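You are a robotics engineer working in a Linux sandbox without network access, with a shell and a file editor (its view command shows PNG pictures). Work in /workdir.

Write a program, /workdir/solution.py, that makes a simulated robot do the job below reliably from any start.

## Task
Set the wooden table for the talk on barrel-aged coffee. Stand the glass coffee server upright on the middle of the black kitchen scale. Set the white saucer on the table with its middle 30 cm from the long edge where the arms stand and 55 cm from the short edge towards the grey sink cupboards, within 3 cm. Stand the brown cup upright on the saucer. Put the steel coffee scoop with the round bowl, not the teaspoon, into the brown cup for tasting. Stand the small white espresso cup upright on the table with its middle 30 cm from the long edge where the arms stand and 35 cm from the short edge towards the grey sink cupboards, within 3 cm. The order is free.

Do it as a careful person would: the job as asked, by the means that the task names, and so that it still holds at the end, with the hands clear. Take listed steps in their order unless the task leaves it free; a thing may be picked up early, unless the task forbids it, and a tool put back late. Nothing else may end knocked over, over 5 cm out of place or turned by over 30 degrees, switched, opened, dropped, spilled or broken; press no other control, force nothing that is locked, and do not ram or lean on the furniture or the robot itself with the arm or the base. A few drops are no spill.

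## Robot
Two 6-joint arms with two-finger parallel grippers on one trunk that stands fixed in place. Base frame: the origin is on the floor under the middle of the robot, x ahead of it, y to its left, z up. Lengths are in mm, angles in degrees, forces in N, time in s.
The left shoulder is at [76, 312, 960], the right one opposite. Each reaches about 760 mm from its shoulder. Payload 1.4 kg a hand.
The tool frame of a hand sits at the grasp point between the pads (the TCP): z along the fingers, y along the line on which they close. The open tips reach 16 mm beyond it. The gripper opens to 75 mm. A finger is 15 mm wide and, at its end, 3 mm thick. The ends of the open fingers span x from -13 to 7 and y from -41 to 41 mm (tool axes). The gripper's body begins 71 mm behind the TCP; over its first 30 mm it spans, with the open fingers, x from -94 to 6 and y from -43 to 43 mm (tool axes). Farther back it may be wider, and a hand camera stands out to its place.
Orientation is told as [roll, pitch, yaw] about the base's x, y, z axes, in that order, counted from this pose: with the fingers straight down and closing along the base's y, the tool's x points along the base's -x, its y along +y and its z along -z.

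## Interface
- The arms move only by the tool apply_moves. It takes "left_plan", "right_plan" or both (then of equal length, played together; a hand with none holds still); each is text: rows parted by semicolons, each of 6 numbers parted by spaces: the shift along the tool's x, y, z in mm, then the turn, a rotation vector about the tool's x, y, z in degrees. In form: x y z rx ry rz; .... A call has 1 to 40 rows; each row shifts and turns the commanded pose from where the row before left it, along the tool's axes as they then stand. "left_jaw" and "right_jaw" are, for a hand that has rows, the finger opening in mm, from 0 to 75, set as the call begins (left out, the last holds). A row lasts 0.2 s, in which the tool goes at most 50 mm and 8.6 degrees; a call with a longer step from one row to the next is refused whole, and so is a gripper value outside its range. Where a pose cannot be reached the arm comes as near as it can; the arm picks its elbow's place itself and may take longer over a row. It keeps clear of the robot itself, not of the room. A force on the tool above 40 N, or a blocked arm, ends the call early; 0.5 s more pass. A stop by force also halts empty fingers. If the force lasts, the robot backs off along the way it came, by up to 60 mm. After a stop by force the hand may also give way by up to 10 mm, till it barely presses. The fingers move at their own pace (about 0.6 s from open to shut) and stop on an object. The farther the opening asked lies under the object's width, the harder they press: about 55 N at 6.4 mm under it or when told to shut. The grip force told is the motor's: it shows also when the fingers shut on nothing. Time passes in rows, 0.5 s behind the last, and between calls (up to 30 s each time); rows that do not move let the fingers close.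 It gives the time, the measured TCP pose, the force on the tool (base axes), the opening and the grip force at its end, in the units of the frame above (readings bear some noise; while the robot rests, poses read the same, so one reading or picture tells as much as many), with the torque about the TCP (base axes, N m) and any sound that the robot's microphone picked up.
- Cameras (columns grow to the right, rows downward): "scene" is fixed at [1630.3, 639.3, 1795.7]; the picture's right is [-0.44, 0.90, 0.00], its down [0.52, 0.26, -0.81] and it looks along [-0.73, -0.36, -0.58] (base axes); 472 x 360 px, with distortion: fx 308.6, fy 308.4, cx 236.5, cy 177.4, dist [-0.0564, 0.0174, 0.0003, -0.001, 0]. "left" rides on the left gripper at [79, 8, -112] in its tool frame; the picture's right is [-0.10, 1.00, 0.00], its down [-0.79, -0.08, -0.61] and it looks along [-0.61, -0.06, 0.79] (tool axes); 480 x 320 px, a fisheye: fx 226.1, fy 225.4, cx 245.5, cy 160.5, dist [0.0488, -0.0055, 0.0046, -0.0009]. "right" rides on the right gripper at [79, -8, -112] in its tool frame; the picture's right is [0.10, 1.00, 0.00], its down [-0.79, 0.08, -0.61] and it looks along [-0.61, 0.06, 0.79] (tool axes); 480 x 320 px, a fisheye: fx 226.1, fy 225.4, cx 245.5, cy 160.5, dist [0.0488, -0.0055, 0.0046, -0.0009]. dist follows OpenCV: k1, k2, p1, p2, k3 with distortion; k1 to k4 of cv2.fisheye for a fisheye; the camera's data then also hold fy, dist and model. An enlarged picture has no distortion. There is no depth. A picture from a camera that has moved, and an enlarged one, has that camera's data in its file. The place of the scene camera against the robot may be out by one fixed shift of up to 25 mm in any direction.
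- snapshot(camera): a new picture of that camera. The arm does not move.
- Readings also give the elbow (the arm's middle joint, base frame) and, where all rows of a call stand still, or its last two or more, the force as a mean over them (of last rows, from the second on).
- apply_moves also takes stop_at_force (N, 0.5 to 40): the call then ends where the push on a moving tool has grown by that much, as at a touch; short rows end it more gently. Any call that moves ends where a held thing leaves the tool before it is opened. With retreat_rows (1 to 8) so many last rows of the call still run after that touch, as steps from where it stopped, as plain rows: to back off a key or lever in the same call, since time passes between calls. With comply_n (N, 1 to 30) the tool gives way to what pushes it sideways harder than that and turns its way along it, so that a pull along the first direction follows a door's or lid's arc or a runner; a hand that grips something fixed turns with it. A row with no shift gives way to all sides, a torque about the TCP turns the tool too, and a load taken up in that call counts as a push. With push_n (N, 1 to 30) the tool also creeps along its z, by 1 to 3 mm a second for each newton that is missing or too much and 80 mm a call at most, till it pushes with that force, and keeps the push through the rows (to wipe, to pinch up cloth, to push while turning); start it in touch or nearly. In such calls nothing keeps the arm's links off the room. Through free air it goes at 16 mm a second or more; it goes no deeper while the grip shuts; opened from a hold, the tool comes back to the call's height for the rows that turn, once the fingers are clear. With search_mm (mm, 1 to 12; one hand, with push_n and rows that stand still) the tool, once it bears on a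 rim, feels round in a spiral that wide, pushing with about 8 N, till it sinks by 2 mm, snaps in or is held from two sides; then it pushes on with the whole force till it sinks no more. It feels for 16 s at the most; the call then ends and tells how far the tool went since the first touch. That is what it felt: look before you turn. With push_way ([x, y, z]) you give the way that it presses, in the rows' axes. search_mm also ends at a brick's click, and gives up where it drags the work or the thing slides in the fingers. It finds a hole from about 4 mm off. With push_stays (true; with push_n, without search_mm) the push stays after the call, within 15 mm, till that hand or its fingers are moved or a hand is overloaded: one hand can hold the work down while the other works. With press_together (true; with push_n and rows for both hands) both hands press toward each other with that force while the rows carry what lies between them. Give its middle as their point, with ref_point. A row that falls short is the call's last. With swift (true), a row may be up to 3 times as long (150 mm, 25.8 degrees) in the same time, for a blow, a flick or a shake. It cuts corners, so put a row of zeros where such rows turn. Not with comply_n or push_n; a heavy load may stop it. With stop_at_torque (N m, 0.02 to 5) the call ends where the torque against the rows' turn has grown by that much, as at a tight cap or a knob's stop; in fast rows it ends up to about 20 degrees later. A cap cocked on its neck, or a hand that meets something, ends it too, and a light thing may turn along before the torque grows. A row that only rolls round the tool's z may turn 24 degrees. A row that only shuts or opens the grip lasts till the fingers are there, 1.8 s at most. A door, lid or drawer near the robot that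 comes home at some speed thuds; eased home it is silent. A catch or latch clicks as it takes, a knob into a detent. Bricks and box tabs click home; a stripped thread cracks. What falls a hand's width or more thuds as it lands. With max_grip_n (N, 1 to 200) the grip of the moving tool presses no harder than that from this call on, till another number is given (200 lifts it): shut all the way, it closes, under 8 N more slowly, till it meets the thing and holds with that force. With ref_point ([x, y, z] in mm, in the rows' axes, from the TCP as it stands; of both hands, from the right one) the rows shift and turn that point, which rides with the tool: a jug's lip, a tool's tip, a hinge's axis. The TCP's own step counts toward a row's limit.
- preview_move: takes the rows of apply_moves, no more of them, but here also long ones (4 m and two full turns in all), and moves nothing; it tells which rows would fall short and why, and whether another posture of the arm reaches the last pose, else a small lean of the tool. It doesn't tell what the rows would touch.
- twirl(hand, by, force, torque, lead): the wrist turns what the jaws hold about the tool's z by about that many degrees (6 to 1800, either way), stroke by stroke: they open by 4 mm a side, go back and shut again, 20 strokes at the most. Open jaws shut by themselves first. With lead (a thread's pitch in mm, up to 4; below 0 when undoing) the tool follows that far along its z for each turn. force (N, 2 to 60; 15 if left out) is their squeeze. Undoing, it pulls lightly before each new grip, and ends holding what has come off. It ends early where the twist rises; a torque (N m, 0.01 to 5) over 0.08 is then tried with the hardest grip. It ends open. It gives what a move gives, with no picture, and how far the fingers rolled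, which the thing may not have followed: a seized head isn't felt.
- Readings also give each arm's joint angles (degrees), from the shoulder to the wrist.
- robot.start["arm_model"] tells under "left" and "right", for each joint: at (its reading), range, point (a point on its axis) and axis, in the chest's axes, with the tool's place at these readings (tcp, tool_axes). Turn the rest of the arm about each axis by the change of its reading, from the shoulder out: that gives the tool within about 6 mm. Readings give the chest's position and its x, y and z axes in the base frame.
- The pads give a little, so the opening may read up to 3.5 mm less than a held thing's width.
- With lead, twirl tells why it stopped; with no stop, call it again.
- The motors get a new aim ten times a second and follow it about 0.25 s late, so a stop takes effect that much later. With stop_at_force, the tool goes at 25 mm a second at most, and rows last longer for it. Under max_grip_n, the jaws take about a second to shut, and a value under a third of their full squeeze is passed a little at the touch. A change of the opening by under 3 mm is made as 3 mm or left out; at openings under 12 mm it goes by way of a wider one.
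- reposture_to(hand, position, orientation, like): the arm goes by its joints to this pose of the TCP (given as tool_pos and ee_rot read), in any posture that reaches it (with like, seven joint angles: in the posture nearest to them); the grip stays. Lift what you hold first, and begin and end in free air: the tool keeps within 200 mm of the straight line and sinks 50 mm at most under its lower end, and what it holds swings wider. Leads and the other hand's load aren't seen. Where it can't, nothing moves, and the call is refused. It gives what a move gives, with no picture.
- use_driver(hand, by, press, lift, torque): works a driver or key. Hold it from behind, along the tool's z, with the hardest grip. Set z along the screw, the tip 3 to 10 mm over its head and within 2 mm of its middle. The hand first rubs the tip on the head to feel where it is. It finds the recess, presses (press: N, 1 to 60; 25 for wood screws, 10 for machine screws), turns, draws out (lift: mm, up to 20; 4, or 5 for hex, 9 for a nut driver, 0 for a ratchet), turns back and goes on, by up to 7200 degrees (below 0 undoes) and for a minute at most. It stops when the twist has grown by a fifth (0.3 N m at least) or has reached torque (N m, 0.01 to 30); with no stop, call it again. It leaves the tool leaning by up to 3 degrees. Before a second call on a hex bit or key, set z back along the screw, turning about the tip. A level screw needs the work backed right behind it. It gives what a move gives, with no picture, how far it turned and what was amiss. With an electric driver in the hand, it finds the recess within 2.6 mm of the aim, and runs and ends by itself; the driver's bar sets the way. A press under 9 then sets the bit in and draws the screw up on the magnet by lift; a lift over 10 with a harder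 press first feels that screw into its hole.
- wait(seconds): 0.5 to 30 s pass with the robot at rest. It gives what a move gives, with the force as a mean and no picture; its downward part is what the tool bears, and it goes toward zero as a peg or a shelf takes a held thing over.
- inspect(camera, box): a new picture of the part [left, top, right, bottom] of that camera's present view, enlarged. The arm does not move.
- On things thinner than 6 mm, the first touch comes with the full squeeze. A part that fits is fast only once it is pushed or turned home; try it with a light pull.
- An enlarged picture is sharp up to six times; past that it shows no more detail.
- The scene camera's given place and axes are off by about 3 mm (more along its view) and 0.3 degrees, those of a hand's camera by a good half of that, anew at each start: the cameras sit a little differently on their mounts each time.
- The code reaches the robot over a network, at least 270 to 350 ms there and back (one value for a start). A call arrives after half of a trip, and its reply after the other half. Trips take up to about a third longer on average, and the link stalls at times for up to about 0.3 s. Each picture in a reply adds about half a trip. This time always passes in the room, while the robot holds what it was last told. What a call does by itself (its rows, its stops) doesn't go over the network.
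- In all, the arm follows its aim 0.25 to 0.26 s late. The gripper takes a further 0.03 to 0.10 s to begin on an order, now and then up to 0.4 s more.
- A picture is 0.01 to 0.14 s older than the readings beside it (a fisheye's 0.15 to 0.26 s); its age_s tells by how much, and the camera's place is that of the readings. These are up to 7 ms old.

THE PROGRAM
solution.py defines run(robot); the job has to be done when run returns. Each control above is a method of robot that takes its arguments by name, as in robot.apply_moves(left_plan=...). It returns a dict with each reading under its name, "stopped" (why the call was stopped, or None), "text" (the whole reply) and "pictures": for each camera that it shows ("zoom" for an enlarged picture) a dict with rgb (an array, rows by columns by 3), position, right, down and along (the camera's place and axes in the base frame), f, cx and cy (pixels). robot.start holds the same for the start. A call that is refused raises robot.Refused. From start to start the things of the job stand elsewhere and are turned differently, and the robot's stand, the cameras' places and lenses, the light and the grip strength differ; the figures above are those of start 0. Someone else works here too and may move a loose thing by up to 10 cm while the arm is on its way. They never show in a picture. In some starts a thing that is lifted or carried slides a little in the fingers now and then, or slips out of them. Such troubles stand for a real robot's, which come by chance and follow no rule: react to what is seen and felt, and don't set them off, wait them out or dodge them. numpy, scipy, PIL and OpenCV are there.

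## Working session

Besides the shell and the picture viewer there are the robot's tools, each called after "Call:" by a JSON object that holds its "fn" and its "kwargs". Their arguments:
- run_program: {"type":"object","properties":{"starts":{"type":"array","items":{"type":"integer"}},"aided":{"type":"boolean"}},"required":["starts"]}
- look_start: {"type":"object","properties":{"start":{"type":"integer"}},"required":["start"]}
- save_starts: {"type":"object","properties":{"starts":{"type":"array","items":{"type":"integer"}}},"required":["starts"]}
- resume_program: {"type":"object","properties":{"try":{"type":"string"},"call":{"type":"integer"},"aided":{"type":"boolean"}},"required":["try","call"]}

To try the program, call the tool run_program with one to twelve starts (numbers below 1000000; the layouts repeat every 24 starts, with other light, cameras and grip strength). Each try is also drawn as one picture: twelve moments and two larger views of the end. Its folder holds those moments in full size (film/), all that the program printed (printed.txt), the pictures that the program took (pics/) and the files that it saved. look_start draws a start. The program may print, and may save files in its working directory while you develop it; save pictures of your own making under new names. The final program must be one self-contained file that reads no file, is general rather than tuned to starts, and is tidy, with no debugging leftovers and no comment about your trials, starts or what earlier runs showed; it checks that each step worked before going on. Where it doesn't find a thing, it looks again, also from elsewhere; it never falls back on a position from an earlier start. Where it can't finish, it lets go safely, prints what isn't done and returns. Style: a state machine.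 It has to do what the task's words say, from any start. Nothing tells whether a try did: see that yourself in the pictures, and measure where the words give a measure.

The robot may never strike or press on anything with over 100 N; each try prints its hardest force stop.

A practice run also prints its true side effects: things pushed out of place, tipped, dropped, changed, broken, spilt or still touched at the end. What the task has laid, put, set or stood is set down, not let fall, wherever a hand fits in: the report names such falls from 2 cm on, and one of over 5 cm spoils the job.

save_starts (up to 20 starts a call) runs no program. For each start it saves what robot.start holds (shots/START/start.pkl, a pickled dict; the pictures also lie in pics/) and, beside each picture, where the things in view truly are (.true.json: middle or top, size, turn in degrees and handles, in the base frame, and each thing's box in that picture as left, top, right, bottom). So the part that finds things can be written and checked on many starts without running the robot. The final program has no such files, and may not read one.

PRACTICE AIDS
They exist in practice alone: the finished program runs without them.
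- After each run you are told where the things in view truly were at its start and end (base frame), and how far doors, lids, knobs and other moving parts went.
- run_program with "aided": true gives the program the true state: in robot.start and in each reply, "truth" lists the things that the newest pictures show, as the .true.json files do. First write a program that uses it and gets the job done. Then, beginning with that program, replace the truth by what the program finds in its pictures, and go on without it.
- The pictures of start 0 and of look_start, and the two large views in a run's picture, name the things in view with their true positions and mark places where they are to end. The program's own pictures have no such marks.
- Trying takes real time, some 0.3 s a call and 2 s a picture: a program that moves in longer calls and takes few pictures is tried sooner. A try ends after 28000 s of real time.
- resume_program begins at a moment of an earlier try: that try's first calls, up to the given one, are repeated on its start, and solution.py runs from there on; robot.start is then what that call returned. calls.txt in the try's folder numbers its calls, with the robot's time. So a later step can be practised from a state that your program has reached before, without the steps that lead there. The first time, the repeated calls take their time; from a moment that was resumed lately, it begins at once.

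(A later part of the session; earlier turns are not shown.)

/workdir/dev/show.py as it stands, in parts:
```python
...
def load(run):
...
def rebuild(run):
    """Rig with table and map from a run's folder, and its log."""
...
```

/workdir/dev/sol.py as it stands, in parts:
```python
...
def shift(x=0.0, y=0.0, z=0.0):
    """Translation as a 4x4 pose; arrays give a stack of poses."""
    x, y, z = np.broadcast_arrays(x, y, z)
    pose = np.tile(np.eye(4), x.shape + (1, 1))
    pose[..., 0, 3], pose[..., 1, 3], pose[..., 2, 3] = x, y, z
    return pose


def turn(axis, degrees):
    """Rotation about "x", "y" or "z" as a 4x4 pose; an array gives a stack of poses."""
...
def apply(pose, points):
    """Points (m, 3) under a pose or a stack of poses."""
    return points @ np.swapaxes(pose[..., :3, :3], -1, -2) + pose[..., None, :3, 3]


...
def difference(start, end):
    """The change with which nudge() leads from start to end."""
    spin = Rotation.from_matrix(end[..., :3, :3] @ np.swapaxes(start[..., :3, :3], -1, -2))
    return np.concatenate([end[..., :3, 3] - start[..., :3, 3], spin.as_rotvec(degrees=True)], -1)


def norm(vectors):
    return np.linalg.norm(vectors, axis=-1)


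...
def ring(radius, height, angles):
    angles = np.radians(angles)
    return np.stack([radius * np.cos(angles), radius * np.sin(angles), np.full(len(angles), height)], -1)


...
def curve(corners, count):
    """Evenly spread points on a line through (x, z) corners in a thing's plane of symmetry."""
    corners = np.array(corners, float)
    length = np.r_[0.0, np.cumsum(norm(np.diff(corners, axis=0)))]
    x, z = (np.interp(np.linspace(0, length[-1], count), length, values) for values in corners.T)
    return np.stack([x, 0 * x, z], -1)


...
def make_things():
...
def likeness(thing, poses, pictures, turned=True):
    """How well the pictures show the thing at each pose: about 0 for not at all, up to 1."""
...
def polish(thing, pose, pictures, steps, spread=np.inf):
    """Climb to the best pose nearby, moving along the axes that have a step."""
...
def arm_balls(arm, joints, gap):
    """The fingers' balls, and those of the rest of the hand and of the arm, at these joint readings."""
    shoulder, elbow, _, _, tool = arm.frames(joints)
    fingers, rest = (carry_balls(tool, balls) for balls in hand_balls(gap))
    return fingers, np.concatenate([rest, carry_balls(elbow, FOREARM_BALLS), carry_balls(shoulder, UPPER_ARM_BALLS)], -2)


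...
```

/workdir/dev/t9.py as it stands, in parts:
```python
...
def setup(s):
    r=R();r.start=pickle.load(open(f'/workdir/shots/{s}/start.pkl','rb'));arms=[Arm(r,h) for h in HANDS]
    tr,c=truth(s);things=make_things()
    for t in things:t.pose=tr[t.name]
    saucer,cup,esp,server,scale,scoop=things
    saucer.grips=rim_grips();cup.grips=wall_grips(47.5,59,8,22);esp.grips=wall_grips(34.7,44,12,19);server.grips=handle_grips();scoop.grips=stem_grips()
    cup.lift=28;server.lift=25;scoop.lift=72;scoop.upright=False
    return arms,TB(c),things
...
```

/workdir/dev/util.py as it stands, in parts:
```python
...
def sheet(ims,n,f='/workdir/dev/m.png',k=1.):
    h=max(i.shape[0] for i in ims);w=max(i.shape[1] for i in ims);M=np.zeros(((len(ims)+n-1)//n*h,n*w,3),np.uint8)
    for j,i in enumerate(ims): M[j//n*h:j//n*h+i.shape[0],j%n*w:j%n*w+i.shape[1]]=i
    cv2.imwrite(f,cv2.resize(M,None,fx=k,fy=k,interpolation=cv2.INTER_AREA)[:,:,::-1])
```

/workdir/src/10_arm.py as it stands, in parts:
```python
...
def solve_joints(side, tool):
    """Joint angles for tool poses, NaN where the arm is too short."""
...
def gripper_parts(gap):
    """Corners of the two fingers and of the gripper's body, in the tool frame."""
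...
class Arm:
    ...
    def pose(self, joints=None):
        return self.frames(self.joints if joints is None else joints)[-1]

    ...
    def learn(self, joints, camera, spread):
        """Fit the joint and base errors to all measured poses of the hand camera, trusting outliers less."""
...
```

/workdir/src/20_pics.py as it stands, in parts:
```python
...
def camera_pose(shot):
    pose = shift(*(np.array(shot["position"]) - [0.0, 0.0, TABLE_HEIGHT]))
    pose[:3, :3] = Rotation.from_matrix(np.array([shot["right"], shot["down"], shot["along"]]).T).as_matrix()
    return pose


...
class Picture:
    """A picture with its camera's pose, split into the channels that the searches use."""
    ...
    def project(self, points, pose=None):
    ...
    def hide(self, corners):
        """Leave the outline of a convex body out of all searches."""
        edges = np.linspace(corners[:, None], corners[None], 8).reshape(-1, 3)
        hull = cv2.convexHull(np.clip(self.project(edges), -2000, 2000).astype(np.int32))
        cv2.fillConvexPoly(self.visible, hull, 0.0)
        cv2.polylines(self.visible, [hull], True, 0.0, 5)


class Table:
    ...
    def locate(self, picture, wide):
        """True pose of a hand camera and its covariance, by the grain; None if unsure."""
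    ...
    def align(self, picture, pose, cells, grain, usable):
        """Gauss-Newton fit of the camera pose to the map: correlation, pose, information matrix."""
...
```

View /workdir/dev/m.png

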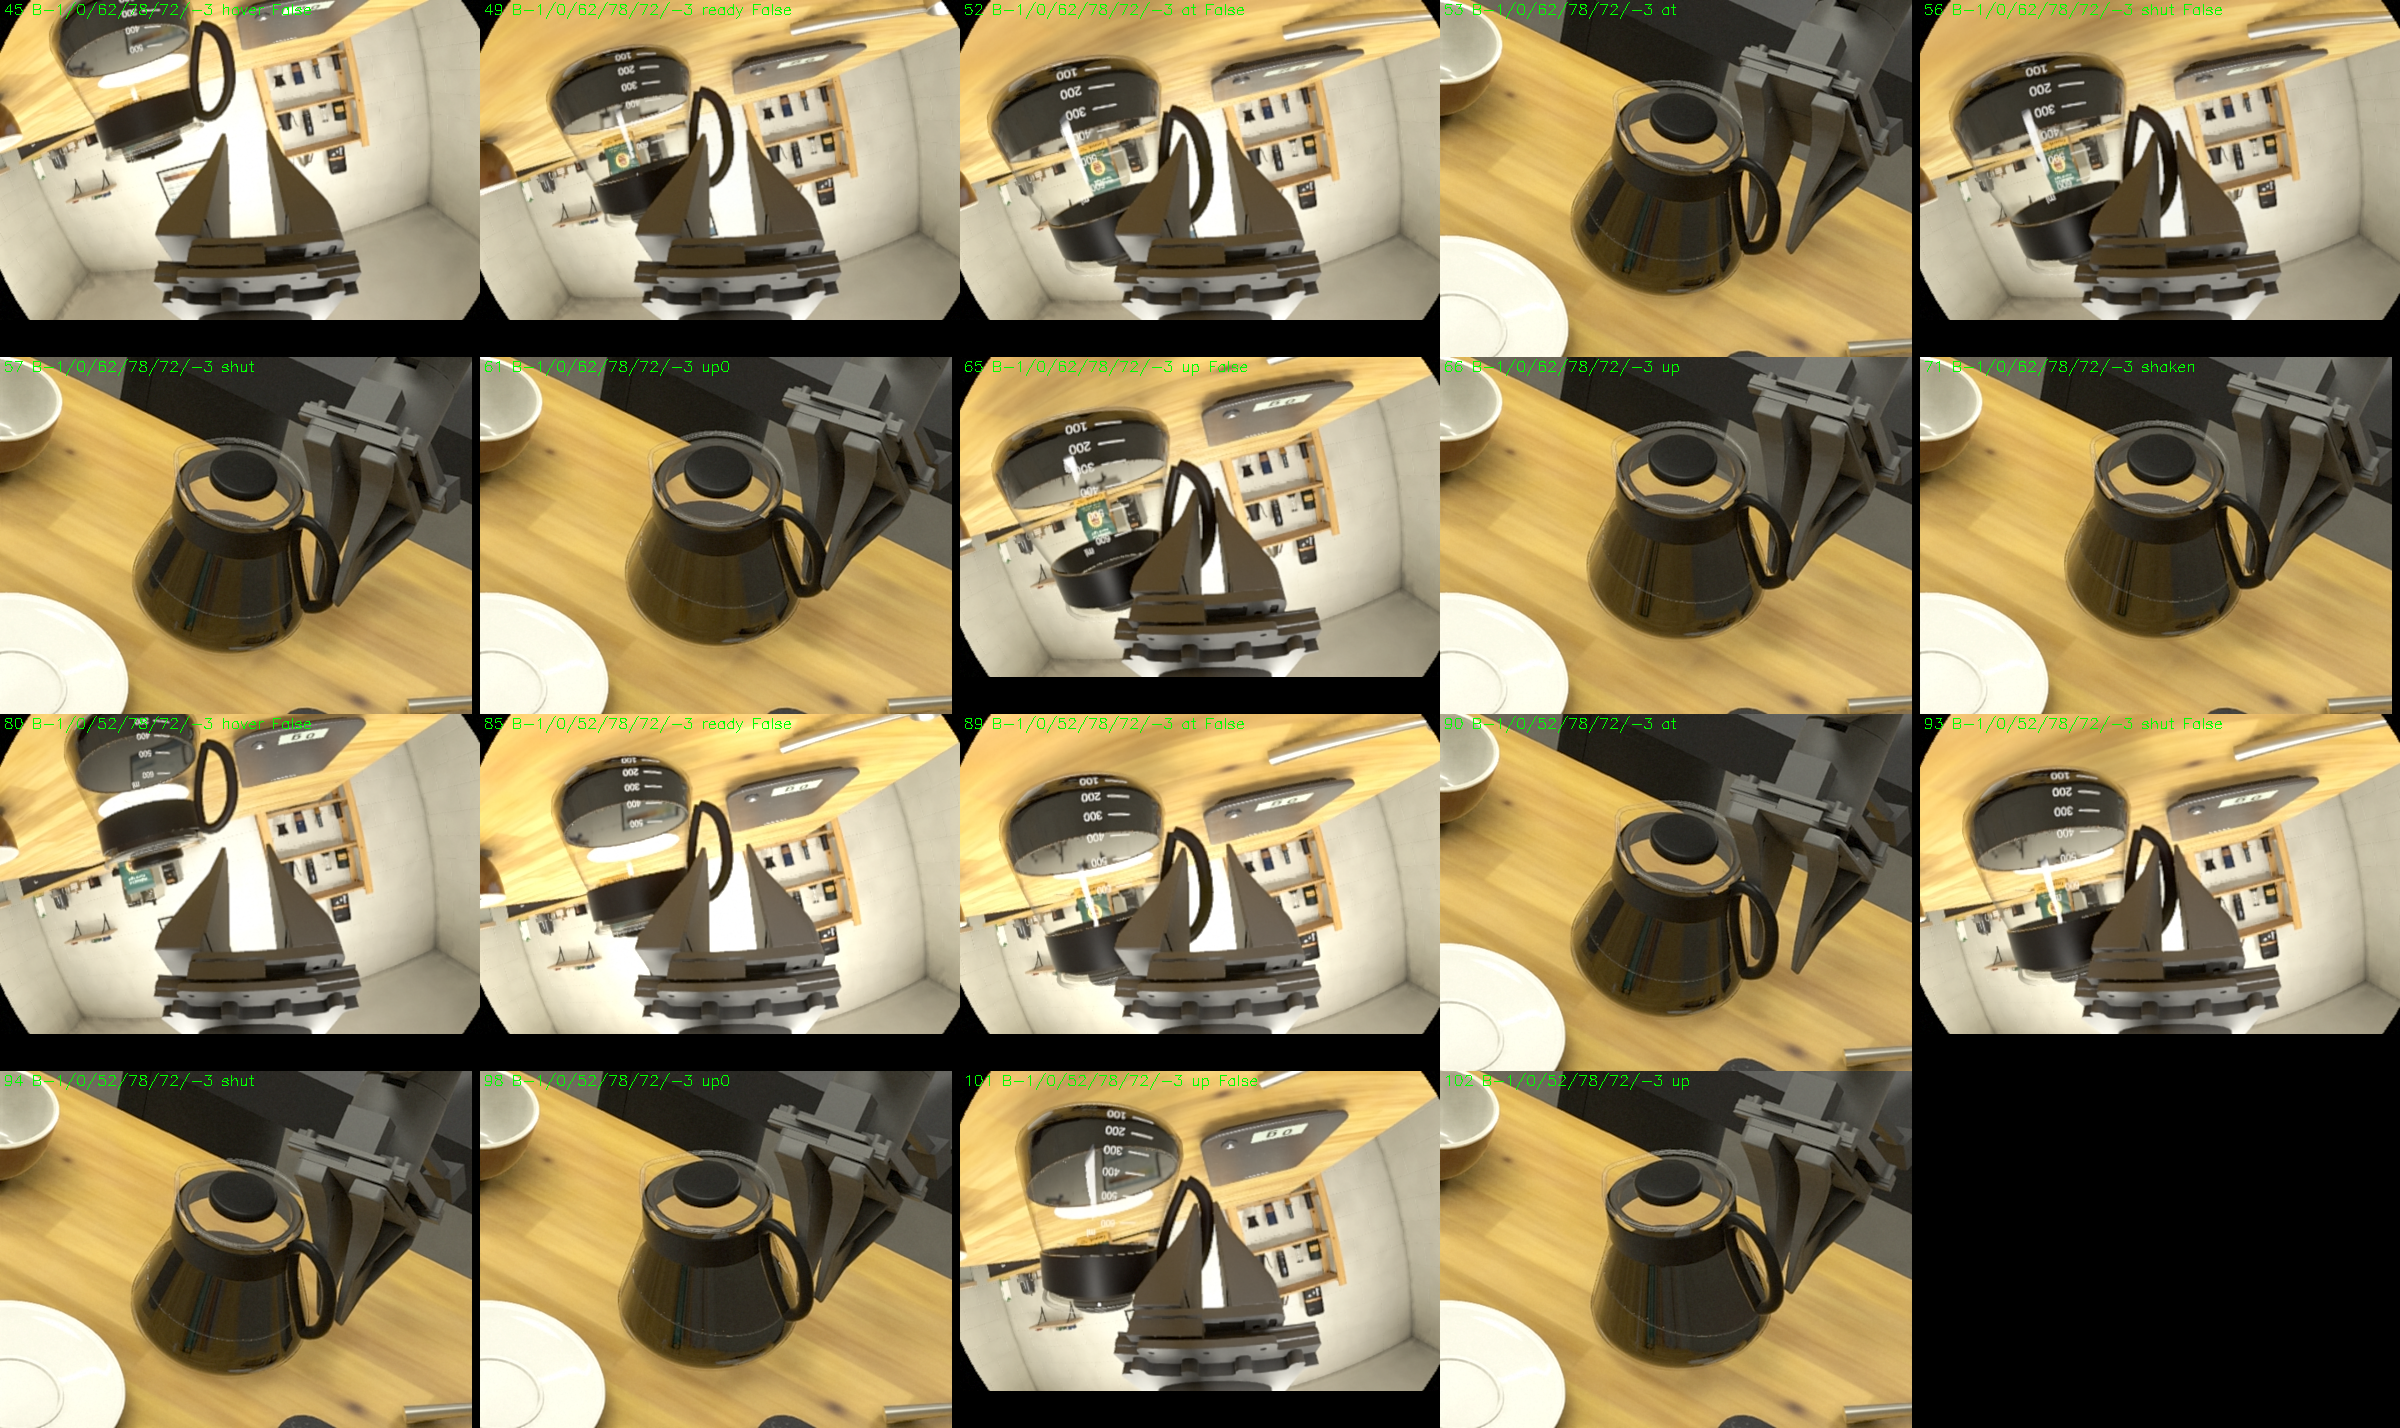

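```bash
cd /workdir/dev && cat > lg.py <<'E'
from show import *
KEY={'saucer':('saucer',0,0),'brown cup':('coffee cup',-13,180),'espresso cup':('espresso cup',-10,180),'server':('coffee server',-11.2,180),'scoop':('coffee scoop',-53.5,0),'scale':('kitchen scale pan',-18,90)}
def tpose(T,n,rig):
    key,off,dy=KEY[n];t=T[key];c=t.get('centre',t.get('top'))
    o=rig.table.corner-(np.array(T['tasting table']['top'][:2])-[500,600])
    z=t['foot_top_z'][0]-900 if n in('brown cup','server') else 0
    return shift(c[0]+o[0],c[1]+o[1],z)@turn('z',t['yaw']+dy)@shift(off)
def prepared(run):
    """log with final-calibration poses; cached"""
    import os
    f=f'/workdir/runs/{run}/prep.pkl'
    if os.path.exists(f): return pickle.load(open(f,'rb'))
    rig,L=rebuild(run);arms={a.hand:a for a in rig.arms}
    for e in L:
        if e['kind']=='pic' and e['cam']!='zoom':
            a=arms[e['cam']];e['q']=solve_joints(a.side,camera_pose(e['shot'])@np.linalg.inv(a.mount))
            fit=rig.table.locate(Picture(e['shot'],e['pose']),False)
            if fit and 'up' not in e['tag'] and 'server over' not in e['tag']: a.learn(e['q'],*fit)
    out=[]
    for e in L:
        if e['kind']!='pic':continue
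        if e['cam']!='zoom': a=arms[e['cam']];e['tool']=a.pose(e['q']);e['pose']=e['tool']@a.mount
        else: e['pose']=rig.table.camera
        e['true']={n:tpose(e['truth'],n,rig) for n in KEY if KEY[n][0] in e['truth']};out.append(e)
    print(run,[(len(a.sightings),a.error) for a in rig.arms])
    pickle.dump(out,open(f,'wb'));return out
def pic(e):
    p=Picture(e['shot'],e['pose'])
    if e['cam']!='zoom':
        for c in gripper_parts(e['gap']):p.hide(apply(e['tool'],c))
    return p
E
cat > t14.py <<'E'
from lg import *
TH={t.name:t for t in make_things()};ims=[]
for run in sys.argv[1:]:
    for e in prepared(run):
        N,st=e['tag'].rsplit(' ',1) if ' ' in e['tag'] else ('','')
        if e['cam']=='zoom' or st not in('hover','ready'):continue
        t=TH.get(N,TH['server']);T=e['true'][t.name];p=pic(e)
        P,s=polish(t,T,[p],(2.5,2.5,2,0,0,2.5 if t.handle else 0),np.array([6,6,4,9,9,8.]))
        print('%-28s'%e['tag'],difference(T,P)[[0,1,2,5]],'%.2f %.2f'%(likeness(t,T[None],[p])[0],s))
E
python3 t14.py 008_start15 008_start12 009_start22 009_start20
```

```text
008_start15 [(5, array([ 0.4,  0.5, -0.4, -3.4, -1.1, -3.1, -9.9, -2.1,  1.1])), (2, array([-0.3, -0.6,  0.2,  1.3,  1.8,  0.8, 11.7, -6.5, -2.3]))]
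espresso cup hover           [-1.6  1.9  2.8  4.1] 0.14 1.13
espresso cup ready           [-1.9  0.6  2.7  4.1] 0.43 1.10
server hover                 [-1.9  0.  -4.   5.6] 0.01 0.47
server ready                 [-3.4 -1.6  1.2  0.6] 0.20 0.37
saucer hover                 [-4.4  0.3  0.5  0. ] 0.57 0.75
saucer ready                 [-4.4 -0.6 -0.5  0. ] 0.38 0.65
brown cup hover              [-1.6  0.   0.3  0. ] 0.77 0.82
brown cup ready              [-2.2 -0.6  0.   0. ] 0.63 0.73
scoop hover                  [-1.9 -1.2  0.5 -0.3] 1.05 1.09
scoop ready                  [-1.2 -0.6 -1.5 -0.6] 0.91 0.99
008_start12 [(1, array([  0.2,  -0.7,  -0.4,  -3.4,  -0.3,   1.5, -15.9,  11.7,  -0.6])), (2, array([ 0.4,  0. , -0.1, -1. , -1. ,  2.1, -3.7,  7.1,  0.1]))]
espresso cup hover           [-2.8  0.   4.   0. ] 0.16 0.79
espresso cup ready           [-2.8 -0.3  3.3  0. ] 0.14 0.72
server hover                 [0.  3.4 2.  7.2] -0.11 0.67
server ready                 [0.  4.7 6.2 2.8] -0.32 0.65
009_start22 [(5, array([ -0.1,   0. ,  -0.4,  -4.4,   0.1,  -2.6, -26. ,  10.6,  -0.9])), (0, array([0., 0., 0., 0., 0., 0., 0., 0., 0.]))]
A55/0/53/66 hover            [-2.8  0.6  1.   6. ] 0.20 0.55
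A55/0/53/66 ready            [-2.5  1.6  0.5 -3.7] 0.29 0.62
A45/0/64/42 hover            [-1.6  1.2  0.   7.8] 0.29 0.68
A45/0/64/42 ready            [ 0.6  2.8 -1.5 -6.5] 0.20 0.68
A55/0/63/44 hover            [-1.2  2.8  0.  -2.5] 0.33 0.59
A55/0/63/44 ready            [ 1.9  3.4 -2.  -1.6] 0.33 0.56
A65/0/53/66 hover            [-2.5  1.6 -1.  -2.8] -0.02 0.31
A65/0/53/66 ready            [-3.8  2.8  0.  -2.2] 0.30 0.59
A45/0/55/60 hover            [ 0.3  1.6 -0.5  8.1] 0.44 0.60
A45/0/55/60 ready            [-2.5  0.6  0.7 10. ] 0.33 0.67
A20/180/69/43 hover          [ 1.2  0.  -0.8 -3.4] 0.06 0.53
A20/180/69/43 ready          [-0.6 -1.9  0.5 -6.9] -0.22 0.49
A20/180/55/62 hover          [ 2.2  4.7 -2.3  0. ] 0.05 0.57
A20/180/55/62 ready          [ 0.6  6.2 -1.7 -1.5] -0.33 0.56
B1/0/62/78/72/-3 hover       [0.  2.5 1.7 0.3] 0.50 0.68
B1/0/62/78/72/-3 ready       [-6.2  5.   2.   4.1] 0.57 0.76
B1/0/52/78/72/-3 hover       [-0.3 -0.3  0.   1. ] 0.76 0.76
B1/0/52/78/72/-3 ready       [-3.4  3.1  1.   0. ] 0.65 0.89
B1/-20/62/78/72/-3 hover     [-1.6  1.2  1.8 -2.8] 0.59 0.69
B1/-20/62/78/72/-3 ready     [-3.1  1.6  2.   0.9] 0.69 0.82
B1/0/72/78/72/-3 hover       [-0.6  0.9  3.8  0.6] 0.34 0.48
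B1/0/72/78/72/-3 ready       [ 0.  -4.  -2.  -5.9] 0.58 0.72
B1/-20/52/78/72/-3 hover     [1.2 1.5 0.  2.8] 0.68 0.72
B1/-20/52/78/72/-3 ready     [ 1.6 -0.6 -1.3  2.8] 0.84 0.87
B1/0/62/78/72/2 hover        [-3.4  1.2  1.  -0.3] 0.58 0.73
B1/0/62/78/72/2 ready        [-5.6  5.6  2.5  4. ] 0.62 0.80
B1/15/52/78/72/-3 hover      [-1.6  0.9  0.  -0.3] 0.70 0.72
B1/15/52/78/72/-3 ready      [-1.6 -0.6 -2.  -2.2] 0.50 0.81
009_start20 [(3, array([ 0. ,  0.4, -0.1,  0.6,  0.2, -1.3,  2.9, -5.5,  0.4])), (0, array([0., 0., 0., 0., 0., 0., 0., 0., 0.]))]
B-1/0/62/78/72/-3 hover      [-2.5  1.2  3.   0.6] 0.55 0.68
B-1/0/62/78/72/-3 ready      [ 2.8  0.6  1.  -1.2] 0.68 0.82
B-1/0/52/78/72/-3 hover      [ 0.9 -0.3  2.2 -2.2] 0.70 0.80
B-1/0/52/78/72/-3 ready      [-0.3  1.2  2.  -1.6] 0.85 0.92
```

```bash
cd /workdir/dev && cat > t15.py <<'E'
from t9 import *
arms,tb,things=setup(0);a=arms[0]
for q in ([0,-8,-4,78,0,0],[0,5,-25,84,0,0],[0,10,-22,84,35,-90],[0,10,-22,84,-35,90],[0,10,-22,84,35,90],[0,10,-22,84,-35,-90],[0,25,-40,84,35,70],[0,25,-40,84,-35,-70],[0,25,-45,80,0,110],[0,20,-35,84,30,100],[0,20,-35,84,-30,-100],[0,30,-50,84,30,100],[0,5,-15,84,40,70]):
    q=np.array(q,float);T=a.pose(q);C=T@a.mount;f,r=arm_balls(a,q,75.)
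    print(q,T[:3,3],T[:3,2],'cam',C[:3,3],C[:3,2].round(2).tolist(),'low %.0f'%min((f[:,2]-f[:,3]).min(),(r[:11,2]-r[:11,3]).min()))
from lg import *
for run in('008_start12','009_start20','009_start22'):
    rig,L=rebuild(run)
    for e in L:
        if e['kind']=='pic' and e['tag']=='overview':
            p=Picture(e['shot'],e['pose']);tb=rig.table
            eye=p.pose[:3,3];near = norm(tb.cells[..., :2] - eye[:2]) < np.clip(2.3 * eye[2], 240.0, 450.0);w=np.ix_(near.any(1),near.any(0))
            m,P,I=tb.align(p,p.pose,tb.cells[w],tb.grain[w],near[w]&(tb.mapped[w]>0))
            print(run,e['cam'],e['joints'],e['located'],'%.2f'%m,None if I is None else np.sqrt(np.diag(np.linalg.inv(I))).round(2).tolist())
E
python3 t15.py
```

```text
[ 0. -8. -4. 78.  0.  0.] [328.  300.  193.6] [ 0.4  0.  -0.9] cam [209.6 308.4 264.1] [0.88, -0.06, -0.48] low 177
[  0.   5. -25.  84.   0.   0.] [378.5 300.  227.9] [ 0.4  0.  -0.9] cam [257.8 308.4 294.2] [0.89, -0.06, -0.44] low 211
[  0.  10. -22.  84.  35. -90.] [425.8 359.3 205.7] [ 0.3  0.6 -0.8] cam [403.4 229.7 247.4] [0.15, 0.95, -0.27] low 178
[  0.  10. -22.  84. -35.  90.] [425.8 240.7 205.7] [ 0.3 -0.6 -0.8] cam [419.4 370.3 252.6] [0.04, -0.95, -0.3] low 178
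[  0.  10. -22.  84.  35.  90.] [410.2 431.4 253.7] [ 0.3  0.6 -0.8] cam [375.6 432.  387.3] [0.25, -0.04, -0.97] low 225
[  0.  10. -22.  84. -35. -90.] [410.2 168.6 253.7] [ 0.3 -0.6 -0.8] cam [359.6 168.  382.1] [0.37, 0.04, -0.93] low 225
[  0.  25. -40.  84.  35.  70.] [465.5 429.3 241.1] [ 0.3  0.6 -0.8] cam [398.5 428.2 361.8] [0.5, -0.03, -0.87] low 206
[  0.  25. -40.  84. -35. -70.] [465.5 170.7 241.1] [ 0.3 -0.6 -0.8] cam [384.9 176.5 353. ] [0.59, -0.0, -0.81] low 206
[  0.  25. -45.  80.   0. 110.] [534.5 341.3 238.9] [ 0.5 -0.  -0.9] cam [508.6 413.1 353.9] [0.17, -0.55, -0.82] low 205
[  0.  20. -35.  84.  30. 100.] [468.9 420.7 248.9] [ 0.3  0.5 -0.8] cam [440.9 430.9 383.6] [0.2, -0.11, -0.97] low 222
[   0.   20.  -35.   84.  -30. -100.] [468.9 179.3 248.9] [ 0.3 -0.5 -0.8] cam [424.8 166.6 379. ] [0.31, 0.13, -0.94] low 222
[  0.  30. -50.  84.  30. 100.] [514.6 420.7 255.7] [ 0.4  0.5 -0.8] cam [474.9 430.9 387.5] [0.28, -0.11, -0.95] low 226
[  0.   5. -15.  84.  40.  70.] [367.6 438.6 252.4] [ 0.2  0.6 -0.7] cam [311.6 425.6 377.9] [0.42, 0.05, -0.91] low 219
008_start12 left [10.2 -8.7 -3.1 77.4 -0.4  0.6] True 0.95 [0.34, 0.73, 0.55, 0.06, 0.08, 0.06]
008_start12 right [37.8 -8.4 -3.1 77.3  0.1 -0.1] True 0.96 [0.3, 0.94, 0.73, 0.09, 0.08, 0.09]
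008_start12 left [-37.6  -8.1  -3.6  77.9  -0.4   0.6] True 0.93 [0.47, 1.45, 1.09, 0.14, 0.12, 0.14]
008_start12 right [-9.6 -8.  -3.6 77.7 -0.3  0.5] True 0.97 [0.31, 0.74, 0.93, 0.09, 0.09, 0.09]
009_start20 left [10.  -8.4 -3.5 77.6  0.  -0.2] True 0.93 [0.5, 1.18, 0.85, 0.1, 0.12, 0.1]
009_start20 left [-24.7  24.3 -39.4  83.7  19.9  39.7] True 0.91 [0.65, 0.85, 0.83, 0.11, 0.11, 0.09]
009_start20 left [-37.7  -7.6  -4.1  78.4   0.3   0.5] False 0.90 [0.93, 1.81, 1.49, 0.16, 0.21, 0.16]
009_start20 left [-10.2  14.2 -28.9  83.3 -14.8 -49.8] True 0.93 [0.55, 0.76, 0.83, 0.09, 0.12, 0.06]
009_start22 left [10.  -8.3 -3.5 77.6 -0.3 -0. ] True 0.94 [0.45, 1.08, 0.93, 0.09, 0.12, 0.1]
009_start22 left [-24.9  24.7 -40.2  84.3  19.6  39.6] False 0.93 [0.6, 1.26, 0.88, 0.14, 0.1, 0.1]
009_start22 left [-37.9  -7.2  -5.1  78.8   0.2   0.3] False 0.92 [0.65, 1.54, 1.03, 0.13, 0.14, 0.14]
009_start22 left [-10.   15.  -30.4  84.5 -14.5 -49.5] True 0.92 [0.67, 1.15, 0.93, 0.11, 0.13, 0.09]
```

```bash
cd /workdir/dev && cat > t16.py <<'E'
from lg import *
TH={t.name:t for t in make_things()};t=TH['server']
def over(e,T,k=3,box=None):
    p=pic(e);im=(255*(e['shot']['rgb']/255.)**.55).astype(np.uint8);im=cv2.resize(im,None,fx=k,fy=k,interpolation=cv2.INTER_CUBIC)
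    A=np.arange(0,360,10.)
    for pts,c in [(ring(44,86,A),(0,255,0)),(ring(42,111,A),(0,255,0)),(ring(21.5,127,A),(0,255,255)),(ring(61,15,A),(255,0,0)),(ring(57,31,A),(255,0,255)),(ring(54,2,A),(0,100,255)),(t.handle[0],(255,255,0)),(curve([(46,108),(46,86),(63,41)],12),(255,255,0))]:
        for u,v in p.project(apply(T,pts)): cv2.circle(im,(int((u+.5)*k),int((v+.5)*k)),2,c,-1)
    c=(p.project(apply(T,np.array([[12.,0,60]])))[0]*k).astype(int);x0=np.clip(c[0]-370,0,im.shape[1]-740);y0=np.clip(c[1]-380,0,im.shape[0]-760)
    return im[y0:y0+760,x0:x0+740]
E=prepared('009_start20');F=prepared('009_start22');ims=[]
for L,tag,cam in((E,'B-1/0/62/78/72/-3 at','zoom'),(E,'B-1/0/62/78/72/-3 ready','left'),(E,'B-1/0/52/78/72/-3 ready','left'),(F,'B1/0/72/78/72/-3 at','zoom'),(F,'B1/0/72/78/72/-3 ready','left'),(F,'A55/0/63/44 ready','left')):
    e=[e for e in L if e['tag']==tag and e['cam']==cam][0];ims.append(over(e,e['true']['server']))
sheet(ims,3,k=.9)
E
python3 t16.py
```

```text
(no output)
```

View /workdir/dev/m.png

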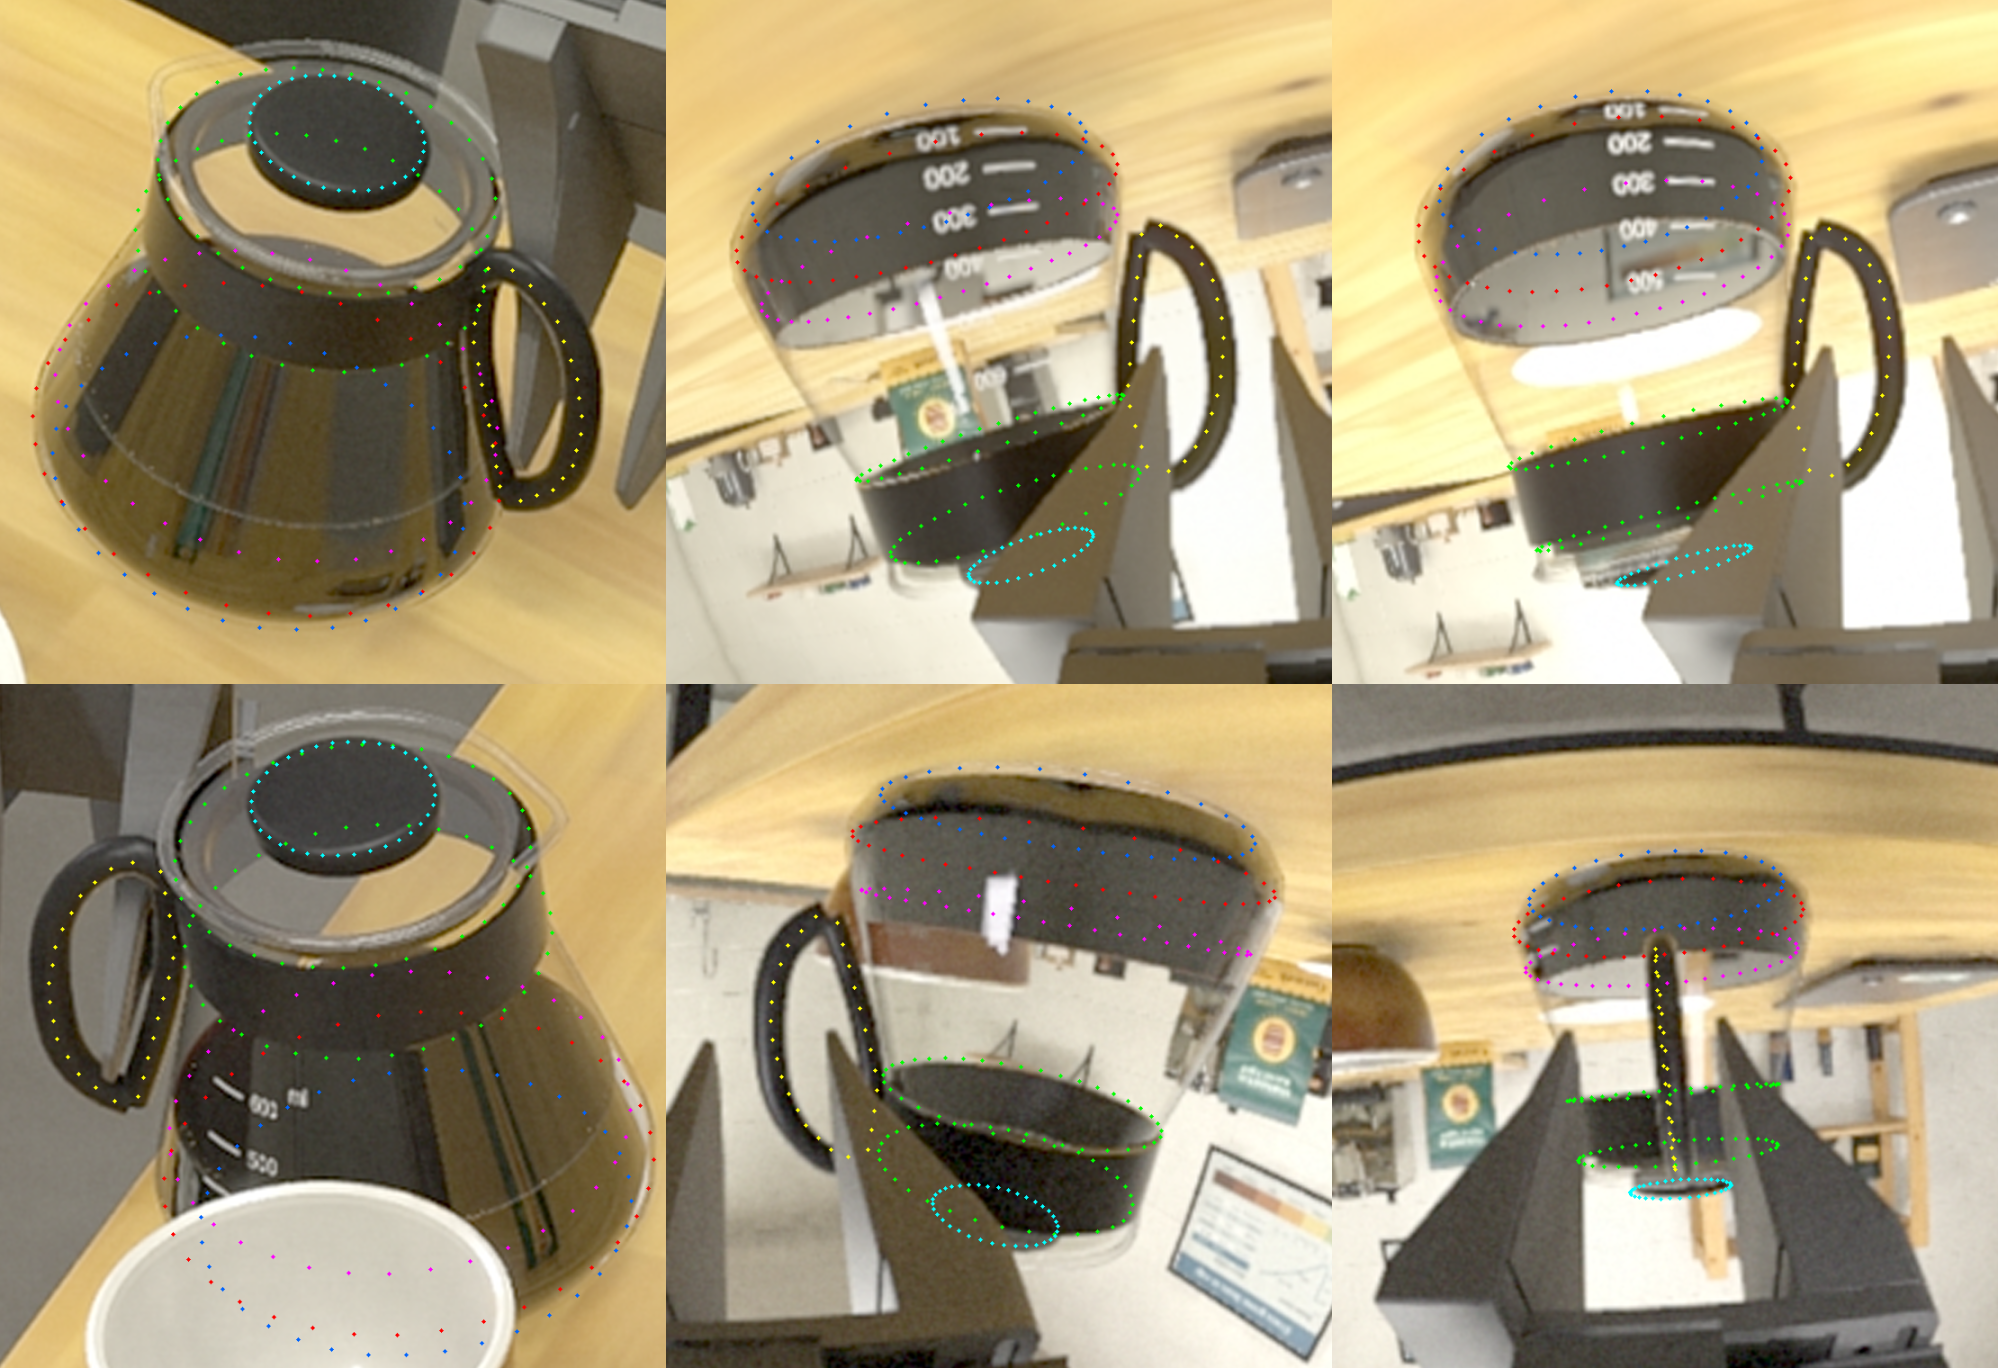

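```bash
cd /workdir/dev && cat > t17.py <<'E'
from lg import *
TH={t.name:t for t in make_things()}
def over(e,t,T,k=3):
    p=pic(e);im=(255*(e['shot']['rgb']/255.)**.8).astype(np.uint8);im=cv2.resize(im,None,fx=k,fy=k,interpolation=cv2.INTER_CUBIC)
    A=np.arange(0,360,10.);C=[(0,255,0),(0,255,255),(255,0,0),(255,0,255),(0,100,255)]
    for pts,c in [(ring(r,z,A),C[i]) for i,(r,z) in enumerate(t.discs)]+([(t.handle[0],(255,255,0))] if t.handle else []):
        for u,v in p.project(apply(T,pts)): cv2.circle(im,(int((u+.5)*k),int((v+.5)*k)),2,c,-1)
    c=(p.project(apply(T,np.array([[20.,0,20]])))[0]*k).astype(int);x0=np.clip(c[0]-320,0,im.shape[1]-640);y0=np.clip(c[1]-270,0,im.shape[0]-540)
    return im[y0:y0+540,x0:x0+640]
E=prepared('008_start15');F=prepared('009_start22');ims=[]
for L,tag,cam,n in((E,'espresso cup hover','zoom','espresso cup'),(E,'espresso cup ready','right','espresso cup'),(E,'brown cup ready','left','brown cup'),(E,'brown cup hover','zoom','brown cup'),(E,'scoop hover','zoom','scoop'),(E,'scoop ready','left','scoop'),(E,'saucer hover','zoom','saucer'),(E,'saucer ready','left','saucer'),(E,'scoop end','zoom','brown cup')):
    e=[e for e in L if e['tag']==tag and (e['cam']=='zoom')==(cam=='zoom')][0];ims.append(over(e,TH[n],e['true'][n]))
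sheet(ims,3,k=1)
E
python3 t17.py
```

```text
(no output)
```

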